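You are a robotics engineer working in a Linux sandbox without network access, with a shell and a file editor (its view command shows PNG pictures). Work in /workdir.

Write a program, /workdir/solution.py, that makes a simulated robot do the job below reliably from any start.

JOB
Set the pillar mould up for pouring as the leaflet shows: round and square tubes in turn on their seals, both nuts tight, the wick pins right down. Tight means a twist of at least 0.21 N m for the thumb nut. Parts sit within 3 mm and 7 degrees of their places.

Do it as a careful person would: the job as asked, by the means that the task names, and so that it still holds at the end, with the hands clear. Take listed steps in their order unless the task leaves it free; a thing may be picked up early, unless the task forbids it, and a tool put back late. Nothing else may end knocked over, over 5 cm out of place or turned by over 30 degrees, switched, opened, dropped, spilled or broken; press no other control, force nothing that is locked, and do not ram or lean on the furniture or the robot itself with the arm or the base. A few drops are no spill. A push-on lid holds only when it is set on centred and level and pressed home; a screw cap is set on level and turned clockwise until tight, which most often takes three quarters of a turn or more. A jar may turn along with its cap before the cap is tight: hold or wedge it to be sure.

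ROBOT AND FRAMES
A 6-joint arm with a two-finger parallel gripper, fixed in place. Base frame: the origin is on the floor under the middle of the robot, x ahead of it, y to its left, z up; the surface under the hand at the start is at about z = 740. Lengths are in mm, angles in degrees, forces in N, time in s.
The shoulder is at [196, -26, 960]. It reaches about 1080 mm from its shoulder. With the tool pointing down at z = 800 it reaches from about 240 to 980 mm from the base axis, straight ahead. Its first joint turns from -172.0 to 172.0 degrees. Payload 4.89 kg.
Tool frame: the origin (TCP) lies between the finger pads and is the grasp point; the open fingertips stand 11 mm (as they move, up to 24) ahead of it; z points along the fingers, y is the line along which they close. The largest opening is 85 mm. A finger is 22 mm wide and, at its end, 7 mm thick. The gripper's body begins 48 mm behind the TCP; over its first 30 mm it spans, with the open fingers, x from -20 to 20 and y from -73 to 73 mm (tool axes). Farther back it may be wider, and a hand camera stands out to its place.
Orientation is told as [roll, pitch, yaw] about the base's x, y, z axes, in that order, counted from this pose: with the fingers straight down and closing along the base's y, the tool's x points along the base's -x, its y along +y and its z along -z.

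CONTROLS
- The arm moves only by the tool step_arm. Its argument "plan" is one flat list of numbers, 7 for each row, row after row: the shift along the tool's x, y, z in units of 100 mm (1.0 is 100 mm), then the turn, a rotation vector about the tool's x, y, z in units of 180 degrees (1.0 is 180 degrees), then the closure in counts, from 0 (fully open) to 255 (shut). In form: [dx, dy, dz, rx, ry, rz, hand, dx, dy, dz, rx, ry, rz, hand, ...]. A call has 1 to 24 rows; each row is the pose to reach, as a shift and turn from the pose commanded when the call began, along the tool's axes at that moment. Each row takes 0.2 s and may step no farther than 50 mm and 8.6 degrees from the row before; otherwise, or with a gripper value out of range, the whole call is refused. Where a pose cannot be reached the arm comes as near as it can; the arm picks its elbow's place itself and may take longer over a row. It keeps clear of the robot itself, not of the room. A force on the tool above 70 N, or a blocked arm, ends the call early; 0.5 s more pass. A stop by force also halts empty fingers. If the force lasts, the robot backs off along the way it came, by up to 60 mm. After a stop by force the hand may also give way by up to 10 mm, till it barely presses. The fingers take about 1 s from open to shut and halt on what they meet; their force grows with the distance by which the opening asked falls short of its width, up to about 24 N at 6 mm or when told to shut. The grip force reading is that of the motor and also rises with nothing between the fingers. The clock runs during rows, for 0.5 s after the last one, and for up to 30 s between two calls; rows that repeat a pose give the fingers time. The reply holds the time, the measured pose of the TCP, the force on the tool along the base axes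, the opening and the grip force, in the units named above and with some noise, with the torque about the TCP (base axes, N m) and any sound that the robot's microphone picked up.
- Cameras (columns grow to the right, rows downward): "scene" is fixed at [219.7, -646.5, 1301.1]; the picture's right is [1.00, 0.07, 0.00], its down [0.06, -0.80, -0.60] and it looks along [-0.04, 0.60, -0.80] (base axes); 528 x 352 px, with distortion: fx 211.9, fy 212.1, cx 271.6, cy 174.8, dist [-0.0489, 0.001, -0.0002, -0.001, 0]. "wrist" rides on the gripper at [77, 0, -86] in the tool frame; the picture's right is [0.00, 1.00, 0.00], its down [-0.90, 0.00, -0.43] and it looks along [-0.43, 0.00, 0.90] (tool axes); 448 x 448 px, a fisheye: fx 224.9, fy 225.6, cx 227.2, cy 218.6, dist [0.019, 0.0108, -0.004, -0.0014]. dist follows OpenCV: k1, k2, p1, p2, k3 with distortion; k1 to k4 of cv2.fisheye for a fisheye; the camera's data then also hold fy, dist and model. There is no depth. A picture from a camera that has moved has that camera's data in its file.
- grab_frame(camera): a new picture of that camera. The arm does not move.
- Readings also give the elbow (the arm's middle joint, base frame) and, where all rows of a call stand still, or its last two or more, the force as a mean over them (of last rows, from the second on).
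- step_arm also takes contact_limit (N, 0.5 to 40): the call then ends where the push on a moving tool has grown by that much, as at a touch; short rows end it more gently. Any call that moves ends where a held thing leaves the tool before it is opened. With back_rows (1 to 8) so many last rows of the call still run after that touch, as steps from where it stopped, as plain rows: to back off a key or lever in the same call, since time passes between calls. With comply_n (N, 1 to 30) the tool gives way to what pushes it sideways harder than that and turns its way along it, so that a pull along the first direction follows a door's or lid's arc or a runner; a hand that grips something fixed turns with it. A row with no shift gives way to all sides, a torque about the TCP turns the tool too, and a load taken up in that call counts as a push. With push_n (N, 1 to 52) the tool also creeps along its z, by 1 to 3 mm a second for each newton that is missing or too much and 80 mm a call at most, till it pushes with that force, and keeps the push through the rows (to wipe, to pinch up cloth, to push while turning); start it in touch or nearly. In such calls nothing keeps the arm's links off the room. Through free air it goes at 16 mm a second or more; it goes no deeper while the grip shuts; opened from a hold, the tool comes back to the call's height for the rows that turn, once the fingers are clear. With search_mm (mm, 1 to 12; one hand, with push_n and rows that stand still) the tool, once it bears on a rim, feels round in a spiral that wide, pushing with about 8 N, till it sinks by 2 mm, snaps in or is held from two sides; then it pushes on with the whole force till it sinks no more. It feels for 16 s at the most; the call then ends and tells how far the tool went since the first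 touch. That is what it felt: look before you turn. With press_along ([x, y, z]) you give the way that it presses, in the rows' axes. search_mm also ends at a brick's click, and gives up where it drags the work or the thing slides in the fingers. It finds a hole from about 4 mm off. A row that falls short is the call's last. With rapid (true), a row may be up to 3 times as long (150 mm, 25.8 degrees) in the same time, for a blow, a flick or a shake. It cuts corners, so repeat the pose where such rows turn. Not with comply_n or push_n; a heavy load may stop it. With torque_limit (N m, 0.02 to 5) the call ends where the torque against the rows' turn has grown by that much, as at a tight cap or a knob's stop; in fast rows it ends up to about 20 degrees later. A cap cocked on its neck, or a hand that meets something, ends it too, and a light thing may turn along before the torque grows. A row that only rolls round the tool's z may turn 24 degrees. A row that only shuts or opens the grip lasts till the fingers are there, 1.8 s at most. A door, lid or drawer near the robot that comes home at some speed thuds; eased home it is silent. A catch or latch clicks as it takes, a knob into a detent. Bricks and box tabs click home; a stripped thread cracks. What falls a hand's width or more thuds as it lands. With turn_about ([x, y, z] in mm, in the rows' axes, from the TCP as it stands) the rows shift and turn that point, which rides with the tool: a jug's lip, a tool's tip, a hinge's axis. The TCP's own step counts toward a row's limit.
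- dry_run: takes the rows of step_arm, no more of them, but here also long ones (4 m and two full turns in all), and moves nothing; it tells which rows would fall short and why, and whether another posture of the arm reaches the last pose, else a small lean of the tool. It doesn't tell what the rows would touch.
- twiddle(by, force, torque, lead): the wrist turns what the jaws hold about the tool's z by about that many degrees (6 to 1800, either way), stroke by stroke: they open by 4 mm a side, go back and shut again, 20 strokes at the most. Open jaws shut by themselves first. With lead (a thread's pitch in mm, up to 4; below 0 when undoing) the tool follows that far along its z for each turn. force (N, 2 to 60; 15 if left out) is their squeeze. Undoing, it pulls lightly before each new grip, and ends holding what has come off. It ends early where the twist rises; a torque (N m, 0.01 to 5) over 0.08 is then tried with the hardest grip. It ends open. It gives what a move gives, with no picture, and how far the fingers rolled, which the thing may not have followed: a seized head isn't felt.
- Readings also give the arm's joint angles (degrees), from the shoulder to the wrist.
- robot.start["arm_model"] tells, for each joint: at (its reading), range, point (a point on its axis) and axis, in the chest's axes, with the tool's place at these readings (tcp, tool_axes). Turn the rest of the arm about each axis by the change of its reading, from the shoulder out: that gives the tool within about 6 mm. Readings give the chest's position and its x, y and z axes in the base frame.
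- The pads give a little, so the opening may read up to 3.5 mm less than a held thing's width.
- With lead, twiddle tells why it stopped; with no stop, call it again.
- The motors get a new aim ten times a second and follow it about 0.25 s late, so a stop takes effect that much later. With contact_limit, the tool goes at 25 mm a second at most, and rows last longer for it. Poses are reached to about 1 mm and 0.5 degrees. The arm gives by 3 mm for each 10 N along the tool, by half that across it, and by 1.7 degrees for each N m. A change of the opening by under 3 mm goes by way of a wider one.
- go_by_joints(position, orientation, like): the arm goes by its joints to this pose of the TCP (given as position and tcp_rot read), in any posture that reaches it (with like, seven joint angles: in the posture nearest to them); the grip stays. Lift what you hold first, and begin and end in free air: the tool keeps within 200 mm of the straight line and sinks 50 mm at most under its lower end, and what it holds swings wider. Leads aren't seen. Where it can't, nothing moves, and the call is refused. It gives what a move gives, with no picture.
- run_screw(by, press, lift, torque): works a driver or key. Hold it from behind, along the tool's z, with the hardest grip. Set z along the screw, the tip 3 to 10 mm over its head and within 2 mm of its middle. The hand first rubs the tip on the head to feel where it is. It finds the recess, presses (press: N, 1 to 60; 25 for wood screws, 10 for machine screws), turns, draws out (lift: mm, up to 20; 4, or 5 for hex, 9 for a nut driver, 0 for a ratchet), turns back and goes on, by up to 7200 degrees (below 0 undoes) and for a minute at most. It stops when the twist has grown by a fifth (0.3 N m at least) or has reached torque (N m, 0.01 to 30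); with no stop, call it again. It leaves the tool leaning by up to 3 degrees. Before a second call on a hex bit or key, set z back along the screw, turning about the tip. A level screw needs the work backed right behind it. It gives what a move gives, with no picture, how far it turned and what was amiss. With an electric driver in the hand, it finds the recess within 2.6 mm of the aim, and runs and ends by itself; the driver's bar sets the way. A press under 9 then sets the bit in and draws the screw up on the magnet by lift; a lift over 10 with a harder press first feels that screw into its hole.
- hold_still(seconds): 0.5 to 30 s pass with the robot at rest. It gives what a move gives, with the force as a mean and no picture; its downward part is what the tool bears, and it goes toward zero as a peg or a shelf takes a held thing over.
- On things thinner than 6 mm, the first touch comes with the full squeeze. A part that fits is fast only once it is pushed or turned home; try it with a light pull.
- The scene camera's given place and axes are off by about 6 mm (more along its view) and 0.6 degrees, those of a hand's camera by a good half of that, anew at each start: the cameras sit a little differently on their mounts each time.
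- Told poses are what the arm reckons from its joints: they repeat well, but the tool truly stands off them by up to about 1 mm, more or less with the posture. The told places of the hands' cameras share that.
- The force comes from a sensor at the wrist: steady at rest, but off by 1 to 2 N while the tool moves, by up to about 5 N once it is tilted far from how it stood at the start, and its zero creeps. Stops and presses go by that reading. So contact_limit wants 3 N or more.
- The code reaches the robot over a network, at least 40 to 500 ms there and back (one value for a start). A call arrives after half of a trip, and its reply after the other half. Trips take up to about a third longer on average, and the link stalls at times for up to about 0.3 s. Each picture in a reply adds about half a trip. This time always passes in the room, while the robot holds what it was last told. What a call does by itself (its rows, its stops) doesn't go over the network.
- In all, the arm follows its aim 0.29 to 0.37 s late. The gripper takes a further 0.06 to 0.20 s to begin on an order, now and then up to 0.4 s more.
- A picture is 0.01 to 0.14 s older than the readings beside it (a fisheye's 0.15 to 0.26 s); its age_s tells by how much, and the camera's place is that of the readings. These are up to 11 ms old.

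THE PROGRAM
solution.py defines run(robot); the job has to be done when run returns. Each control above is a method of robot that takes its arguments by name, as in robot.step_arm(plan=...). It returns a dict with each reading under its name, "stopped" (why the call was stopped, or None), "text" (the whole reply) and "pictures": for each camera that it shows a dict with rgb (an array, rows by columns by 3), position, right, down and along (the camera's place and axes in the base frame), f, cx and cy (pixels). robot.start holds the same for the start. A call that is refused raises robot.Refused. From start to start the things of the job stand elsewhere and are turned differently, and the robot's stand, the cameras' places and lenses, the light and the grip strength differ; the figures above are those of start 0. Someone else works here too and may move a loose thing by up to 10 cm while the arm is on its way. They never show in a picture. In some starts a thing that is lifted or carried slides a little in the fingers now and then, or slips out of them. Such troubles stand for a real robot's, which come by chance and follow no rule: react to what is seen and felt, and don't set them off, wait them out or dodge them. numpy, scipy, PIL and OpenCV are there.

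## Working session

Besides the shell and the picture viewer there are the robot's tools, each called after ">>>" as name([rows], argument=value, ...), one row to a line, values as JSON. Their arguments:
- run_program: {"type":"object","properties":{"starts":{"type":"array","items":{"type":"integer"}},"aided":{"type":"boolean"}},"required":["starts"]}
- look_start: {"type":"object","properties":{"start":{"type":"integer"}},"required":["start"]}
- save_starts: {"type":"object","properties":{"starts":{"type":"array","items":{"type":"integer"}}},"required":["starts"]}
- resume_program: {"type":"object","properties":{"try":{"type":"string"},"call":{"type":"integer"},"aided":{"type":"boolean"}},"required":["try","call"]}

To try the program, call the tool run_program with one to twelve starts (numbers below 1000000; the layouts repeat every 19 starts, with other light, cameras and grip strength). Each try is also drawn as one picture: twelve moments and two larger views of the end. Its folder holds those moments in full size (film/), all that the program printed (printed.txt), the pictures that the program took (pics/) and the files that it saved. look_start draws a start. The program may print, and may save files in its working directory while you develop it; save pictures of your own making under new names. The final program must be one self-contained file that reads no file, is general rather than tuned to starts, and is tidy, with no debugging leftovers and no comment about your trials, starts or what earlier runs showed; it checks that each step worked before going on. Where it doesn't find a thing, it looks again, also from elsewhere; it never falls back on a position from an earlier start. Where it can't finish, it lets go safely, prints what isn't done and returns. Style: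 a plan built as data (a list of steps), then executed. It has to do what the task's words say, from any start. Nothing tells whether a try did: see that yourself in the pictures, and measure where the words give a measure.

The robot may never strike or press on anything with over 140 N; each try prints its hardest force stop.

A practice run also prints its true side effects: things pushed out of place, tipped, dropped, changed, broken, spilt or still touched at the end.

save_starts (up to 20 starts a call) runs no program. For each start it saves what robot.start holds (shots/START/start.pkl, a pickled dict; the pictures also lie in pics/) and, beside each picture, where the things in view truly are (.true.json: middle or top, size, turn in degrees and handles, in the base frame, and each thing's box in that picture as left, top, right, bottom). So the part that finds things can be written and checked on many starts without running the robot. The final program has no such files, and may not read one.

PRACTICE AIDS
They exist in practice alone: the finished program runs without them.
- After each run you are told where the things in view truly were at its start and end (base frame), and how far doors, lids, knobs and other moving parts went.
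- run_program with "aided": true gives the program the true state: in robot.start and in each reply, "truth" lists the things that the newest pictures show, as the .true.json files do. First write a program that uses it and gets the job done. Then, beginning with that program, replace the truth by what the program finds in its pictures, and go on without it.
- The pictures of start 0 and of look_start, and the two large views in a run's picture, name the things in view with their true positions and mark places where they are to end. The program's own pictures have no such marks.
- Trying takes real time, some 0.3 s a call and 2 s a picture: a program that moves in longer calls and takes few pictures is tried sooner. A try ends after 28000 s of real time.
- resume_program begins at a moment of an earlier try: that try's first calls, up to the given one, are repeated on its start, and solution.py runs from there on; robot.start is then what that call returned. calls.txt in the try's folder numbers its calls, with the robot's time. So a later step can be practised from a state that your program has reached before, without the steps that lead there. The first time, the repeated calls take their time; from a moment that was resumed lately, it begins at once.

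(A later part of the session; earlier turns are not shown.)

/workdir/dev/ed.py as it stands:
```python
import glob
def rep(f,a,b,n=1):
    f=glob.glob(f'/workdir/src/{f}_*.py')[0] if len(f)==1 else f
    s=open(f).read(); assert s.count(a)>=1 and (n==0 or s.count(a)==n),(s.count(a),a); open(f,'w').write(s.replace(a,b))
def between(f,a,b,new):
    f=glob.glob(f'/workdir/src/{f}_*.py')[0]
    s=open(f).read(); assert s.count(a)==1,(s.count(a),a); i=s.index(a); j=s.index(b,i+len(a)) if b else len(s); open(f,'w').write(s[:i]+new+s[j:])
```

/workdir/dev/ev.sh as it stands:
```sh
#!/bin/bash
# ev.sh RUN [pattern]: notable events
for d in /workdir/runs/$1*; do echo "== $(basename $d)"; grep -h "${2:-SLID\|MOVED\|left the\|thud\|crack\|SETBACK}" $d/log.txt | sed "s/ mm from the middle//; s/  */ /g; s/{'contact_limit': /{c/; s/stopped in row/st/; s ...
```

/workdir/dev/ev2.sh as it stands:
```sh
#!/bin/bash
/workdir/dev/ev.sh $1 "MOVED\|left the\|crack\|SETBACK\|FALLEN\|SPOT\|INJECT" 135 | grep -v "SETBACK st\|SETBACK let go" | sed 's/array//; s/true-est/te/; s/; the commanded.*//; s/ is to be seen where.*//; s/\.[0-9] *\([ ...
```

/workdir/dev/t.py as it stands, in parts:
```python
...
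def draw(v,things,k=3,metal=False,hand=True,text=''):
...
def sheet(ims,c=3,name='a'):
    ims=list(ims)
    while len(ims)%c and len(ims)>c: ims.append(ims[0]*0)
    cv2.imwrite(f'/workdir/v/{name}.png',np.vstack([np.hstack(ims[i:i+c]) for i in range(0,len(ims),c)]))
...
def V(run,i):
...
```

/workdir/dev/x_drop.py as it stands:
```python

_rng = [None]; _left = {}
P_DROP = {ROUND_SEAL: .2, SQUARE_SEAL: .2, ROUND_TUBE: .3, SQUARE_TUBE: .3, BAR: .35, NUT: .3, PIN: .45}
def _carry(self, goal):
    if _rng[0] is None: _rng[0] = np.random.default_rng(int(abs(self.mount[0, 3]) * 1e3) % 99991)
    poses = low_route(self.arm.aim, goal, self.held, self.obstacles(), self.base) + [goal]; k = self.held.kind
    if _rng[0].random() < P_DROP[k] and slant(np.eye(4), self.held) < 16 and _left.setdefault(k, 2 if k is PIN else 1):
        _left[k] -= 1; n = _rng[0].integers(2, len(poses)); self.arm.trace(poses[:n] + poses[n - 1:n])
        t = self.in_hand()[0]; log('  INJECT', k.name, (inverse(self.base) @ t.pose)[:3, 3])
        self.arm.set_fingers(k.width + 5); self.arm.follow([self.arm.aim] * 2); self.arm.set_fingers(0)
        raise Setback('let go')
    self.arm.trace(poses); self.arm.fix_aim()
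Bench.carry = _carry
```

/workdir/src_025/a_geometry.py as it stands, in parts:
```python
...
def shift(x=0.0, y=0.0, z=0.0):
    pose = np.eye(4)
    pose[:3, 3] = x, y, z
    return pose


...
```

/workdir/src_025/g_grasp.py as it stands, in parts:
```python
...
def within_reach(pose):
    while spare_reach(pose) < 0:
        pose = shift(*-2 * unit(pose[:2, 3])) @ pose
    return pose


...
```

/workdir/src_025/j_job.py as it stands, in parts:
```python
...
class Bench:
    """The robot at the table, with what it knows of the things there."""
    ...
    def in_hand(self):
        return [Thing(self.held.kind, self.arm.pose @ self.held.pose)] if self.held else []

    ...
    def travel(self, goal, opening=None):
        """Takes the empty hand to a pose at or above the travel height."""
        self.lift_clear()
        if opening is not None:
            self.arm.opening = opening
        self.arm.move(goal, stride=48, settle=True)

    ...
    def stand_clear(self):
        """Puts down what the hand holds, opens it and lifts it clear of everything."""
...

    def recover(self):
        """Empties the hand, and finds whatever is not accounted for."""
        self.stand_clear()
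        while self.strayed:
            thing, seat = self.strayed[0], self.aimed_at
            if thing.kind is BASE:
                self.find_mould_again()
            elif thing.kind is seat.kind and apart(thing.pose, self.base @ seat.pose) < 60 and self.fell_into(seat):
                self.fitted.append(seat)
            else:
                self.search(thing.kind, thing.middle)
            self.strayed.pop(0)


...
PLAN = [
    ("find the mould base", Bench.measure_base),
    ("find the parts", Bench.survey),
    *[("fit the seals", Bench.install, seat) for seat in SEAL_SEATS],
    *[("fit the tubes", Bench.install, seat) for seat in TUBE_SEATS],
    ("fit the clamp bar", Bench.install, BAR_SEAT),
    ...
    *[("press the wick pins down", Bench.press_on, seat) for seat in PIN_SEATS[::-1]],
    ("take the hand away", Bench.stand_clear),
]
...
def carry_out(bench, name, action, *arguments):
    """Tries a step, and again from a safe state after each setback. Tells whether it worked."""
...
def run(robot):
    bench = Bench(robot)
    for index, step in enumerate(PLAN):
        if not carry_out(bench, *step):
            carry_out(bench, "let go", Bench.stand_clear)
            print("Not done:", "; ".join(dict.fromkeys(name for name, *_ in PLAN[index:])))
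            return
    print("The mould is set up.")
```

View /workdir/runs/025_start53/film.png

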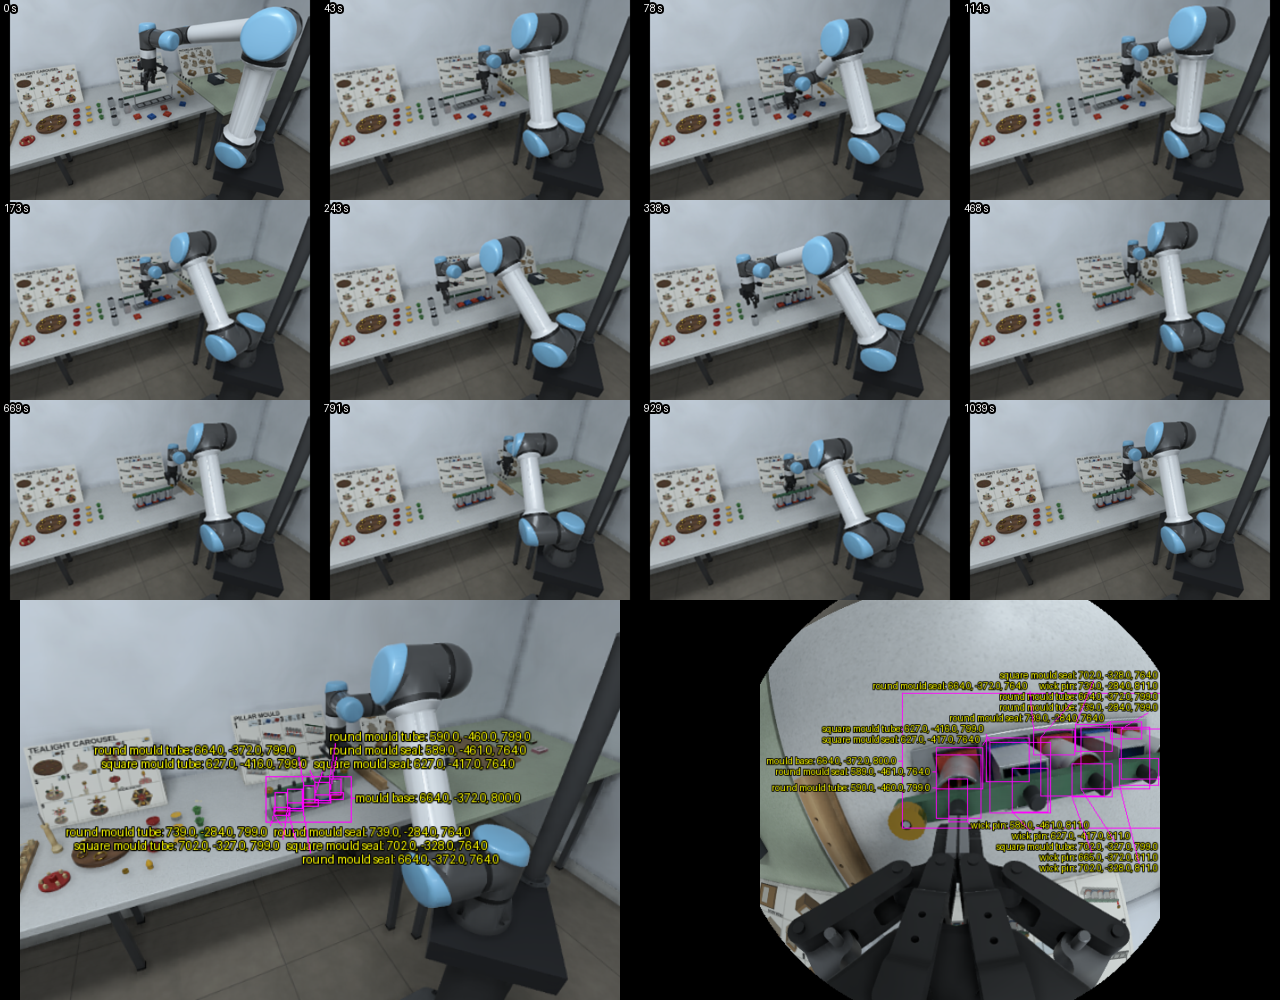

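```bash
cd /workdir && python3 - <<'E'
exec(open('dev/ed.py').read())
rep('j','''    def recover(self):''','''    def withdraw(self):
        self.stand_clear()
        self.travel(within_reach(shift(z=140) @ self.arm.aim), 85)

    def recover(self):''')
rep('j','("take the hand away", Bench.stand_clear)','("take the hand away", Bench.withdraw)')
rep('j','carry_out(bench, "let go", Bench.stand_clear)','carry_out(bench, *PLAN[-1])')
E
sed -i 's/^P_DROP.*/P_DROP = {ROUND_SEAL: .15, SQUARE_SEAL: .15, ROUND_TUBE: .25, SQUARE_TUBE: .25, BAR: .6, NUT: .3, PIN: .45}/' dev/x_drop.py
python3 dev/build.py extra=dev/x_drop.py "steps=[*range(15),*range(23,99)]" tries=5
```

```text
1710 lines
```

>>> run_program(starts=[4,5,7,9,14,16], aided=true)

```text
start 4: the program ran to its end; ended at 1548 s after 667 calls; force stops 0; side effects: none; picture: runs/026_start4/film.png
truly, at the start (base frame, mm): mould base middle [593.0, -398.0, 800.0], turned -134.0 degrees; round mould seal middle [633.0, -219.0, 750.0], turned 56.0 degrees; round mould tube middle [678.0, -113.0, 772.0], turned 98.0 degrees; wick pin middle [305.0, -555.0, 799.0], turned -139.0 degrees; square mould seal middle [519.0, -274.0, 750.0], turned -9.0 degrees; square mould tube middle [794.0, -193.0, 772.0], turned -51.0 degrees; wick pin middle [332.0, -589.0, 799.0], turned -139.0 degrees; round mould seal middle [495.0, -367.0, 750.0], turned 89.0 degrees; round mould tube middle [764.0, -35.0, 772.0], turned -113.0 degrees; wick pin middle [364.0, -623.0, 799.0], turned -139.0 degrees; square mould seal middle [351.0, -360.0, 750.0], turned -135.0 degrees; square mould tube middle [889.0, -249.0, 772.0], turned -68.0 degrees; wick pin middle [391.0, -657.0, 799.0], turned -139.0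 degrees; round mould seal middle [420.0, -302.0, 750.0], turned -83.0 degrees; round mould tube middle [814.0, -315.0, 772.0], turned 42.0 degrees; wick pin middle [422.0, -690.0, 799.0], turned -139.0 degrees
truly, at the end (base frame, mm): mould base middle [593.0, -398.0, 800.0], turned -135.0 degrees; round mould seal middle [593.0, -398.0, 764.0], turned 45.0 degrees; round mould tube middle [511.0, -481.0, 799.0], turned -22.0 degrees; wick pin middle [305.0, -555.0, 799.0], turned -139.0 degrees; square mould seal middle [552.0, -439.0, 764.0], turned 46.0 degrees; square mould tube middle [633.0, -357.0, 799.0], turned 135.0 degrees; wick pin middle [331.0, -589.0, 799.0], turned -150.0 degrees; round mould seal middle [511.0, -481.0, 764.0], turned 135.0 degrees; round mould tube middle [593.0, -398.0, 799.0], turned -158.0 degrees; wick pin middle [512.0, -481.0, 811.0], turned -120.0 degrees; square mould seal middle [633.0, -357.0, 764.0], turned -135.0 degrees; square mould tube middle [552.0, -439.0, 799.0], turned -134.0 degrees; wick pin middle [553.0, -439.0, 811.0], turned -52.0 degrees; round mould seal middle [674.0, -316.0, 764.0], turned -45.0 degrees; round mould tube middle [675.0, -315.0, 799.0], turned 13.0 degrees; wick pin middle [593.0, -398.0, 811.0], turned -45.0 degrees
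fit the seals: let go
fit the seals: stopped in row 7: the held thing left the tool; the commanded pose is now the measured one
fit the seals: stopped in row 1: the held thing left the tool; the commanded pose is now the measured one
fit the seals: let go
fit the tubes: the round tube is not between the fingers
fit the tubes: let go
fit the tubes: let go
put the nuts on: stopped in row 24: the held thing left the tool; the commanded pose is now the measured one
fit the wick pins: let go
fit the wick pins: the wick pin is not between the fingers
fit the wick pins: the wick pin is not between the fingers
fit the wick pins: let go
fit the wick pins: the wick pin is not between the fingers
fit the wick pins: the wick pin is not between the fingers
fit the wick pins: the wick pin is not between the fingers
fit the wick pins: the wick pin is not between the fingers
fit the wick pins: the wick pin is not between the fingers
fit the wick pins: the wick pin is not between the fingers
Not done: fit the wick pins; press the wick pins down; take the hand away
sim 1548 real 1925 calls 667 views 201

start 5: the program ran to its end; ended at 852 s after 379 calls; force stops 0; side effects: none; picture: runs/026_start5/film.png
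truly, at the start (base frame, mm): mould base middle [537.0, -330.0, 800.0], turned -131.0 degrees; round mould seal middle [456.0, -139.0, 750.0], turned -49.0 degrees; round mould tube middle [586.0, -19.0, 772.0], turned -148.0 degrees; wick pin middle [246.0, -463.0, 799.0], turned -141.0 degrees; square mould seal middle [514.0, -197.0, 750.0], turned -104.0 degrees; square mould tube middle [665.0, -132.0, 772.0], turned -132.0 degrees; wick pin middle [271.0, -498.0, 799.0], turned -141.0 degrees; round mould seal middle [388.0, -314.0, 750.0], turned -122.0 degrees; round mould tube middle [854.0, -166.0, 772.0], turned -78.0 degrees; wick pin middle [302.0, -533.0, 799.0], turned -141.0 degrees; square mould seal middle [333.0, -388.0, 750.0], turned -160.0 degrees; square mould tube middle [814.0, -253.0, 772.0], turned -59.0 degrees; wick pin middle [327.0, -568.0, 799.0], turned -141.0 degrees; round mould seal middle [420.0, -229.0, 750.0], turned -160.0 degrees; round mould tube middle [672.0, -331.0, 772.0], turned -129.0 degrees; wick pin middle [357.0, -602.0, 799.0], turned -142.0 degrees
truly, at the end (base frame, mm): mould base middle [537.0, -330.0, 800.0], turned -131.0 degrees; round mould seal middle [615.0, -243.0, 764.0], turned -42.0 degrees; round mould tube middle [538.0, -330.0, 799.0], turned -175.0 degrees; wick pin middle [246.0, -463.0, 799.0], turned -141.0 degrees; square mould seal middle [499.0, -374.0, 764.0], turned 138.0 degrees; square mould tube middle [499.0, -373.0, 799.0], turned -132.0 degrees; wick pin middle [271.0, -498.0, 799.0], turned -141.0 degrees; round mould seal middle [538.0, -330.0, 764.0], turned -132.0 degrees; round mould tube middle [615.0, -243.0, 799.0], turned -105.0 degrees; wick pin middle [302.0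, -533.0, 799.0], turned -141.0 degrees; square mould seal middle [576.0, -287.0, 764.0], turned -42.0 degrees; square mould tube middle [576.0, -287.0, 799.0], turned -41.0 degrees; wick pin middle [327.0, -568.0, 799.0], turned -141.0 degrees; round mould seal middle [460.0, -417.0, 764.0], turned -131.0 degrees; round mould tube middle [460.0, -417.0, 799.0], turned -123.0 degrees; wick pin middle [357.0, -602.0, 799.0], turned -142.0 degrees
fit the tubes: let go
fit the tubes: stopped in row 2: the held thing left the tool; the commanded pose is now the measured one
fit the tubes: let go
fit the clamp bar: let go
put the nuts on: let go
put the nuts on: no thumb nut is to be seen where the hand can take it
put the nuts on: no thumb nut is to be seen where the hand can take it
put the nuts on: no thumb nut is to be seen where the hand can take it
put the nuts on: no thumb nut is to be seen where the hand can take it
put the nuts on: no thumb nut is to be seen where the hand can take it
Not done: put the nuts on; fit the wick pins; press the wick pins down; take the hand away
sim 852 real 1164 calls 379 views 114

start 7: the program ran to its end; ended at 1130 s after 478 calls; force stops 0; side effects: none; picture: runs/026_start7/film.png
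truly, at the start (base frame, mm): mould base middle [652.0, -367.0, 800.0], turned -140.0 degrees; round mould seal middle [709.0, -150.0, 750.0], turned -35.0 degrees; round mould tube middle [768.0, -111.0, 772.0], turned -130.0 degrees; wick pin middle [340.0, -517.0, 799.0], turned -139.0 degrees; square mould seal middle [633.0, -229.0, 750.0], turned -94.0 degrees; square mould tube middle [807.0, -193.0, 772.0], turned -130.0 degrees; wick pin middle [367.0, -550.0, 799.0], turned -139.0 degrees; round mould seal middle [503.0, -351.0, 750.0], turned 36.0 degrees; round mould tube middle [899.0, -217.0, 772.0], turned 20.0 degrees; wick pin middle [399.0, -584.0, 799.0], turned -139.0 degrees; square mould seal middle [420.0, -387.0, 750.0], turned 26.0 degrees; square mould tube middle [1045.0, -260.0, 772.0], turned 152.0 degrees; wick pin middle [426.0, -618.0, 799.0], turned -139.0 degrees; round mould seal middle [549.0, -280.0, 750.0], turned -89.0 degrees; round mould tube middle [801.0, -402.0, 772.0], turned -147.0 degrees; wick pin middle [457.0, -651.0, 799.0], turned -139.0 degrees
truly, at the end (base frame, mm): mould base middle [652.0, -367.0, 800.0], turned -140.0 degrees; round mould seal middle [741.0, -293.0, 764.0], turned -50.0 degrees; round mould tube middle [652.0, -367.0, 799.0], turned -165.0 degrees; wick pin middle [697.0, -330.0, 811.0], turned -126.0 degrees; square mould seal middle [607.0, -405.0, 764.0], turned -50.0 degrees; square mould tube middle [607.0, -404.0, 799.0], turned -140.0 degrees; wick pin middle [652.0, -368.0, 811.0], turned -111.0 degrees; round mould seal middle [562.0, -441.0, 764.0], turned 40.0 degrees; round mould tube middle [741.0, -293.0, 799.0], turned -15.0 degrees; wick pin middle [562.0, -441.0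, 811.0], turned -126.0 degrees; square mould seal middle [696.0, -331.0, 764.0], turned 130.0 degrees; square mould tube middle [696.0, -330.0, 799.0], turned 40.0 degrees; wick pin middle [607.0, -404.0, 811.0], turned -126.0 degrees; round mould seal middle [652.0, -367.0, 764.0], turned -140.0 degrees; round mould tube middle [563.0, -442.0, 799.0], turned -137.0 degrees; wick pin middle [742.0, -293.0, 811.0], turned -61.0 degrees
fit the seals: let go
fit the clamp bar: let go
put the nuts on: let go
fit the wick pins: let go
The mould is set up.
sim 1130 real 1419 calls 478 views 118

start 9: the program ran to its end; ended at 981 s after 455 calls; force stops 0; side effects: none; picture: runs/026_start9/film.png
truly, at the start (base frame, mm): mould base middle [667.0, -351.0, 800.0], turned -131.0 degrees; round mould seal middle [723.0, -92.0, 750.0], turned -18.0 degrees; round mould tube middle [779.0, 5.0, 772.0], turned -115.0 degrees; wick pin middle [374.0, -464.0, 799.0], turned -143.0 degrees; square mould seal middle [586.0, -244.0, 750.0], turned -173.0 degrees; square mould tube middle [818.0, -102.0, 772.0], turned -138.0 degrees; wick pin middle [399.0, -499.0, 799.0], turned -143.0 degrees; round mould seal middle [511.0, -296.0, 750.0], turned -15.0 degrees; round mould tube middle [864.0, -37.0, 772.0], turned -16.0 degrees; wick pin middle [428.0, -535.0, 799.0], turned -143.0 degrees; square mould seal middle [442.0, -345.0, 750.0], turned 162.0 degrees; square mould tube middle [931.0, -178.0, 772.0], turned -135.0 degrees; wick pin middle [453.0, -571.0, 799.0], turned -143.0 degrees; round mould seal middle [646.0, -162.0, 750.0], turned 155.0 degrees; round mould tube middle [842.0, -223.0, 772.0], turned -123.0 degrees; wick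 pin middle [482.0, -606.0, 799.0], turned -143.0 degrees
truly, at the end (base frame, mm): mould base middle [667.0, -351.0, 800.0], turned -131.0 degrees; round mould seal middle [743.0, -263.0, 764.0], turned -41.0 degrees; round mould tube middle [743.0, -263.0, 799.0], turned -141.0 degrees; wick pin middle [706.0, -307.0, 811.0], turned 172.0 degrees; square mould seal middle [629.0, -395.0, 764.0], turned -131.0 degrees; square mould tube middle [629.0, -395.0, 799.0], turned -131.0 degrees; wick pin middle [591.0, -438.0, 811.0], turned -131.0 degrees; round mould seal middle [667.0, -351.0, 764.0], turned 49.0 degrees; round mould tube middle [667.0, -351.0, 799.0], turned -42.0 degrees; wick pin middle [743.0, -263.0, 811.0], turned -75.0 degrees; square mould seal middle [705.0, -307.0, 764.0], turned -131.0 degrees; square mould tube middle [705.0, -307.0, 799.0], turned -131.0 degrees; wick pin middle [630.0, -395.0, 811.0], turned -131.0 degrees; round mould seal middle [591.0, -439.0, 764.0], turned 139.0 degrees; round mould tube middle [591.0, -438.0, 799.0], turned -136.0 degrees; wick pin middle [667.0, -351.0, 811.0], turned -131.0 degrees
fit the seals: let go
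fit the tubes: let go
fit the tubes: let go
fit the clamp bar: let go
fit the wick pins: let go
fit the wick pins: let go
The mould is set up.
sim 980 real 1244 calls 455 views 113

start 14: the program ran to its end; ended at 1231 s after 551 calls; force stops 0; side effects: none; picture: runs/026_start14/film.png
truly, at the start (base frame, mm): mould base middle [477.0, -338.0, 800.0], turned -137.0 degrees; round mould seal middle [492.0, -138.0, 750.0], turned 108.0 degrees; round mould tube middle [557.0, -37.0, 772.0], turned 58.0 degrees; wick pin middle [194.0, -470.0, 799.0], turned -141.0 degrees; square mould seal middle [455.0, -214.0, 750.0], turned 141.0 degrees; square mould tube middle [601.0, -130.0, 772.0], turned 157.0 degrees; wick pin middle [220.0, -505.0, 799.0], turned -141.0 degrees; round mould seal middle [326.0, -335.0, 750.0], turned 147.0 degrees; round mould tube middle [675.0, -176.0, 772.0], turned -119.0 degrees; wick pin middle [251.0, -540.0, 799.0], turned -141.0 degrees; square mould seal middle [201.0, -378.0, 750.0], turned -140.0 degrees; square mould tube middle [821.0, -372.0, 772.0], turned -9.0 degrees; wick pin middle [277.0, -574.0, 799.0], turned -141.0 degrees; round mould seal middle [363.0, -236.0, 750.0], turned 76.0 degrees; round mould tube middle [679.0, -279.0, 772.0], turned 65.0 degrees; wick pin middle [307.0, -608.0, 799.0], turned -141.0 degrees
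truly, at the end (base frame, mm): mould base middle [477.0, -338.0, 800.0], turned -137.0 degrees; round mould seal middle [561.0, -259.0, 764.0], turned 43.0 degrees; round mould tube middle [562.0, -259.0, 799.0], turned 5.0 degrees; wick pin middle [477.0, -339.0, 811.0], turned -107.0 degrees; square mould seal middle [434.0, -377.0, 764.0], turned 133.0 degrees; square mould tube middle [434.0, -377.0, 799.0], turned 43.0 degrees; wick pin middle [519.0, -299.0, 811.0], turned -81.0 degrees; round mould seal middle [477.0, -339.0, 764.0], turned -137.0 degrees; round mould tube middle [477.0, -338.0, 799.0], turned -151.0 degrees; wick pin middle [392.0, -417.0, 811.0], turned -122.0 degrees; square mould seal middle [519.0, -299.0, 764.0], turned -47.0 degrees; square mould tube middle [519.0, -299.0, 799.0], turned -47.0 degrees; wick pin middle [434.0, -378.0, 811.0], turned -122.0 degrees; round mould seal middle [392.0, -417.0, 764.0], turned 133.0 degrees; round mould tube middle [392.0, -417.0, 799.0], turned 33.0 degrees; wick pin middle [562.0, -259.0, 811.0], turned -149.0 degrees
fit the seals: let go
fit the tubes: let go
fit the clamp bar: let go
put the nuts on: let go
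fit the wick pins: let go
fit the wick pins: let go
The mould is set up.
sim 1230 real 1605 calls 551 views 143

start 16: the program ran to its end; ended at 1249 s after 518 calls; force stops 0; side effects: gang pin is still touched; picture: runs/026_start16/film.png
truly, at the start (base frame, mm): mould base middle [633.0, -372.0, 800.0], turned -137.0 degrees; round mould seal middle [707.0, -87.0, 750.0], turned 89.0 degrees; round mould tube middle [754.0, 31.0, 772.0], turned 142.0 degrees; square mould seal middle [557.0, -179.0, 750.0], turned 107.0 degrees; square mould tube middle [640.0, -214.0, 772.0], turned -143.0 degrees; wick pin middle [414.0, -611.0, 799.0], turned -134.0 degrees; round mould seal middle [453.0, -290.0, 750.0], turned 84.0 degrees; round mould tube middle [790.0, -129.0, 772.0], turned -68.0 degrees; square mould seal middle [496.0, -357.0, 750.0], turned -70.0 degrees; square mould tube middle [900.0, -217.0, 772.0], turned -162.0 degrees; round mould seal middle [600.0, -288.0, 750.0], turned -137.0 degrees; round mould tube middle [855.0, -290.0, 772.0], turned -117.0 degrees; clamp bar middle [716.0, -452.0, 747.0], turned -149.0 degrees; thumb nut middle [411.0, -378.0, 747.0], turned -17.0 degrees; thumb nut middle [445.0, -529.0, 747.0], turned -60.0 degrees; succulent ornament middle [890.0, -27.0, 755.0], turned -135.0 degrees
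truly, at the end (base frame, mm): mould base middle [633.0, -373.0, 800.0], turned -136.0 degrees; round mould seal middle [717.0, -293.0, 764.0], turned 133.0 degrees; round mould tube middle [632.0, -373.0, 799.0], turned 95.0 degrees; wick pin middle [623.0, -472.0, 745.0], turned 109.0 degrees; square mould seal middle [675.0, -333.0, 764.0], turned 133.0 degrees; square mould tube middle [591.0, -413.0, 799.0], turned -137.0 degrees; wick pin middle [489.0, -498.0, 745.0], turned 56.0 degrees; round mould seal middle [550.0, -453.0, 764.0], turned 134.0 degrees; round mould tube middle [550.0, -453.0, 799.0], turned -102.0 degrees; wick pin middle [543.0, -456.0, 906.0], turned -124.0 degrees; square mould seal middle [591.0, -413.0, 764.0], turned -46.0 degrees; square mould tube middle [675.0, -332.0, 799.0], turned -137.0 degrees; wick pin middle [479.0, -674.0, 799.0], turned -134.0 degrees; round mould seal middle [633.0, -373.0, 764.0], turned -136.0 degrees; round mould tube middle [717.0, -292.0, 799.0], turned 139.0 degrees; wick pin middle [512.0, -704.0, 799.0], turned -134.0 degrees
fit the seals: let go
fit the seals: the arm fell short of its goal
fit the tubes: stopped in row 14: the held thing left the tool; the commanded pose is now the measured one
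fit the clamp bar: let go
put the nuts on: let go
fit the wick pins: let go
fit the wick pins: let go
fit the wick pins: the wick pin -116 mm from the middle will not go home
fit the wick pins: there is no room to put the wick pin down
fit the wick pins: there is no room to put the wick pin down
take the hand away: there is no room to put the wick pin down
take the hand away: there is no room to put the wick pin down
take the hand away: there is no room to put the wick pin down
take the hand away: there is no room to put the wick pin down
take the hand away: there is no room to put the wick pin down
Not done: fit the wick pins; press the wick pins down; take the hand away
sim 1249 real 2407 calls 518 views 131
```

```bash
cd /workdir; dev/ev2.sh 026_start4 | sed -n '/INJECT wick/,$p' | head -24; dev/ev2.sh 026_start5 | tail -7; dev/ev2.sh 026_start16 | grep -v "no room" | cut -c1-120
```

```text
1082 INJECT wick pin [-317 50 52]
1098 v131 FALLEN wick pin None 11s
1391 SETBACK the wick pin is not between the fingers v170 0.97/0.97 [334, -588, 969]
1403 SETBACK the wick pin is not between the fingers v173 0.27/0.97 [334, -589, 970]
1422 INJECT wick pin [-57. 0 119]
1438 FALLEN into True 0.74/0.97 0.66/0.97 0.82/0.97
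1452 SETBACK the wick pin is not between the fingers v180 0.29/0.97 [333, -588, 969]
1498 SETBACK the wick pin is not between the fingers v187 0.99/0.97 [334, -588, 970]
1509 SETBACK the wick pin is not between the fingers v190 0.31/0.97 [333, -589, 970]
1520 SETBACK the wick pin is not between the fingers v193 0.89/0.97 [333, -589, 970]
1532 SETBACK the wick pin is not between the fingers v196 0.32/0.97 [333, -589, 969]
1545 SETBACK the wick pin is not between the fingers v200 0.87/0.97 [333, -589, 969]
 762 SETBACK no thumb nut
 786 SPOT slide thumb nut [ 646 -264 754]
 801 v104 FALLEN thumb nut (([ 646, -264, 754]), 90, '') 12s
 801 SETBACK no thumb nut
 825 SPOT slide thumb nut [ 646 -264 754]
 840 v111 FALLEN thumb nut (([ 646. , -264, 754]), 90, '') 10s
 840 SETBACK no thumb nut
== 026_start16
 61 INJECT round seal [-101 4 41]
 78 FALLEN into False 0.46/0.99 0.43/0.95 0.58/0.75
 91 v15 FALLEN round seal (([ 555, -438, 766]), 174, 'te [ 0 -0 6] tilt 0') 18s
 126 SPOT slide round seal [ 555 -438 766]
 173 v22 FALLEN round seal (([ 554, -449, 763]), 3, 'te [ 0 -0 -0] tilt 7') 22s
 206 SPOT round seal [ 552 -276 746] tilt 0 lean 0
 240 SETBACK the arm fell short of its goal v29 0.46/0.99 [548, -451, 806]
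 240 SPOT round seal [ 552 -276 746] tilt 0 lean 0
 271 SPOT round seal [ 377 -451 746] tilt 0 lean 4
 485 #209 {} [766, -349, 846] gap 0 j6 -81 st 14: the held thing left the tool
 504 v56 FALLEN round tube (([ 718, -395, 761. ]), 90, 'te [-0 -0 0. ] tilt 90') 31s
 690 SPOT round tube [ 552 -276 761. ] tilt 90 lean 20
 718 v77 FALLEN round tube (([ 551, -276. , 761. ]), 90, 'te [0 0. 0. ] tilt 90') 38s
 761 SPOT round tube [ 552 -276 772] tilt 0 lean 30
 824 INJECT clamp bar [ -5 -91 42]
 843 v89 FALLEN clamp bar (([ 692, -443, 747. ]), 0, 'te [-0 -0 0. ] tilt 0') 91s
 929 INJECT thumb nut [-150 146. 41]
 947 v98 FALLEN thumb nut (([ 422, -369. , 749]), 0, '') 11s
1043 INJECT wick pin [-219 -42 41]
1061 v111 FALLEN wick pin (([ 455, -468. , 748]), 96, 'te [-0 -0 -1. ] tilt 96') 12s
1087 INJECT wick pin [-229 -24 41]
1104 v116 FALLEN wick pin None 10s
1174 v125 FALLEN wick pin (([ 582. , -484, 747]), 86, 'te [-0 -0 0] tilt 87') 10s
1249 SETBACK the wick pin -116 will not go home v130 0.86/0.18 [548, -450, 967]
```

```bash
cd /workdir && dev/ev2.sh 026_start5 | sed -n '/INJECT thumb/,$p' | head -4; grep -A5 " 786.* SPOT slide" runs/026_start5/log.txt | cut -c1-200; sed -n '/v125 FALLEN/,$p' runs/026_start16/log.txt | head -14 | cut -c1-170; grep -B7 "fell short" runs/026_start16/log.txt | cut -c1-170; python3 - <<'E'
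exec(open('/workdir/dev/t.py').read())
ims=[]
for run,i in (('026_start4',132),('026_start4',171),('026_start4',172),('026_start5',104),('026_start5',105),('026_start16',130)):
    v=V(run,i); b=v.b; ims.append(draw(v,b.in_hand(),1.35,hand=False,text=f'{run[4:]} {i} {v.by}')[:470])
sheet(ims,3)
print([(t['centre'],t.get('tilt')) for t in V('026_start4',172).truth if t['name']=='wick pin'])
E
```

```text
 536 INJECT thumb nut [139 -49 121. ]
 551 FALLEN into False 0.63/0.98 0.10/0.98 0.09/0.98
 562 v69 FALLEN thumb nut None 9s
 583 v72 FALLEN thumb nut (([ 657. , -258, 753]), 58, '') 10s
 786.8   SPOT slide thumb nut [ 646.1 -264.2  754.2]
 801.6   v104 FALLEN thumb nut (array([ 646.4, -264.3,  754.2]), 90, '') 12s
 801.6 SETBACK no thumb nut is to be seen where the hand can take it v106 0.34/0.49 [537.4, -329.1, 930.1]
 801.6 STEP 14 put the nuts on call 363 real 1101
 815.9   v107 observe 0 0 0 0 0 1 1 5
 818.6   v108 observe 0 0 0 1 0 1 1 5
1174.6   v125 FALLEN wick pin (array([ 582. , -484.7,  747.6]), 86, 'true-est [-0.5 -0.3  0.1] tilt 87') 10s
1174.6 STEP 23 fit the wick pins call 480 real 1550
1189.5   v128 observe 0 0 0 0 0 0 1 4
1189.5   grasp wick pin [ 447.6 -642.3    6.3  136.1] lean 0 roll -100 open 30 merit -0.0 true-est [1.4 0.3 0.6] tilt 2
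1192.6     #484 {'contact_limit': 7} [448.0, -642.1, 899.6] F [0.0, -0.4, -0.1] T [0.06, 0.0, 0.0] gap 29.9 j6 -100.1 
1193.7     #485 {'contact_limit': 7} [448.2, -642.3, 859.9] F [0.3, -0.5, 0.4] T [0.07, 0.03, 0.02] gap 29.9 j6 -100.2 
1198.5   v129 picked [  0.5   0.  113.6   1.2   0. ] 0.21/0.97 0.99/0.97 gap 13.9
1207.0   v130 hold   [  0.6  -0.  113.6   1.2   0. ] 0.99/0.97 0.98/0.31 0.98/0.31  true-est [0.6 0.2 0.2] tilt 1
1207.0   v130 mould [ 0.3 -2.1  0.   0.3] 0.86/0.18 
1208.5     #492 {'contact_limit': 4} [547.3, -452.4, 958.1] F [0.3, -0.6, -0.3] T [0.08, 0.05, 0.0] gap 13.9 j6 -98.1 stopped in row 9: the force on the tool changed by a
1214.4     #496 {'contact_limit': 4} [546.0, -452.9, 959.7] F [0.1, -0.5, 0.7] T [0.06, -0.04, 0.0] gap 13.9 j6 -99.3 stopped in row 9: the force on the tool changed by a
1220.3     #500 {'contact_limit': 4} [547.7, -451.9, 959.9] F [0.0, 0.1, 0.5] T [-0.06, 0.0, 0.01] gap 13.9 j6 -97.0 stopped in row 9: the force on the tool changed by as
1226.3     #504 {'contact_limit': 4} [545.4, -453.4, 959.4] F [0.4, -0.8, 0.6] T [0.12, 0.05, 0.02] gap 13.6 j6 -100.7 stopped in row 9: the force on the tool changed by 
1232.2     #508 {'contact_limit': 4} [547.4, -451.2, 959.6] F [-0.1, 0.1, 0.4] T [-0.05, -0.01, 0.01] gap 13.6 j6 -95.9 stopped in row 9: the force on the tool changed by
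 214.9   let go at [  7.1 124.3   0.2]
 222.5   v28 observe 3 2 3 2 1 2 1 5
 222.5   grasp round seal [ 553.6 -276.7    0.     0. ] lean 0 roll -43 open 62 merit -0.0 true-est [-1.6 -0.3 -0.5] tilt 0
 224.8     #86 {'contact_limit': 7} [553.8, -276.6, 807.6] F [-0.4, -0.1, 0.3] T [0.0, -0.07, 0.0] gap 61.5 j6 -42.9 
 229.2     #87 {'contact_limit': 7} [553.5, -276.2, 767.3] F [0.3, -0.2, 0.4] T [0.01, 0.03, 0.01] gap 61.5 j6 -42.8 
 234.7   v29 picked [ 1.  -0.  27.3 -0.1  0. ] 0.83/0.99 0.46/0.99 gap 45.9
 234.7     #90 {} [548.8, -451.1, 806.9] F [-2.7, 2.5, 15.3] T [0.25, -0.18, 0.07] gap 45.9 j6 -97.6 
 240.5 SETBACK the arm fell short of its goal v29 0.46/0.99 [548.8, -451.1, 806.9]
[([305.0, -555.0, 799.0], 1), ([331.0, -589.0, 799.0], 3), ([512.0, -481.0, 811.0], 0), ([391.0, -657.0, 799.0], 1), ([422.0, -690.0, 799.0], 1)]
```

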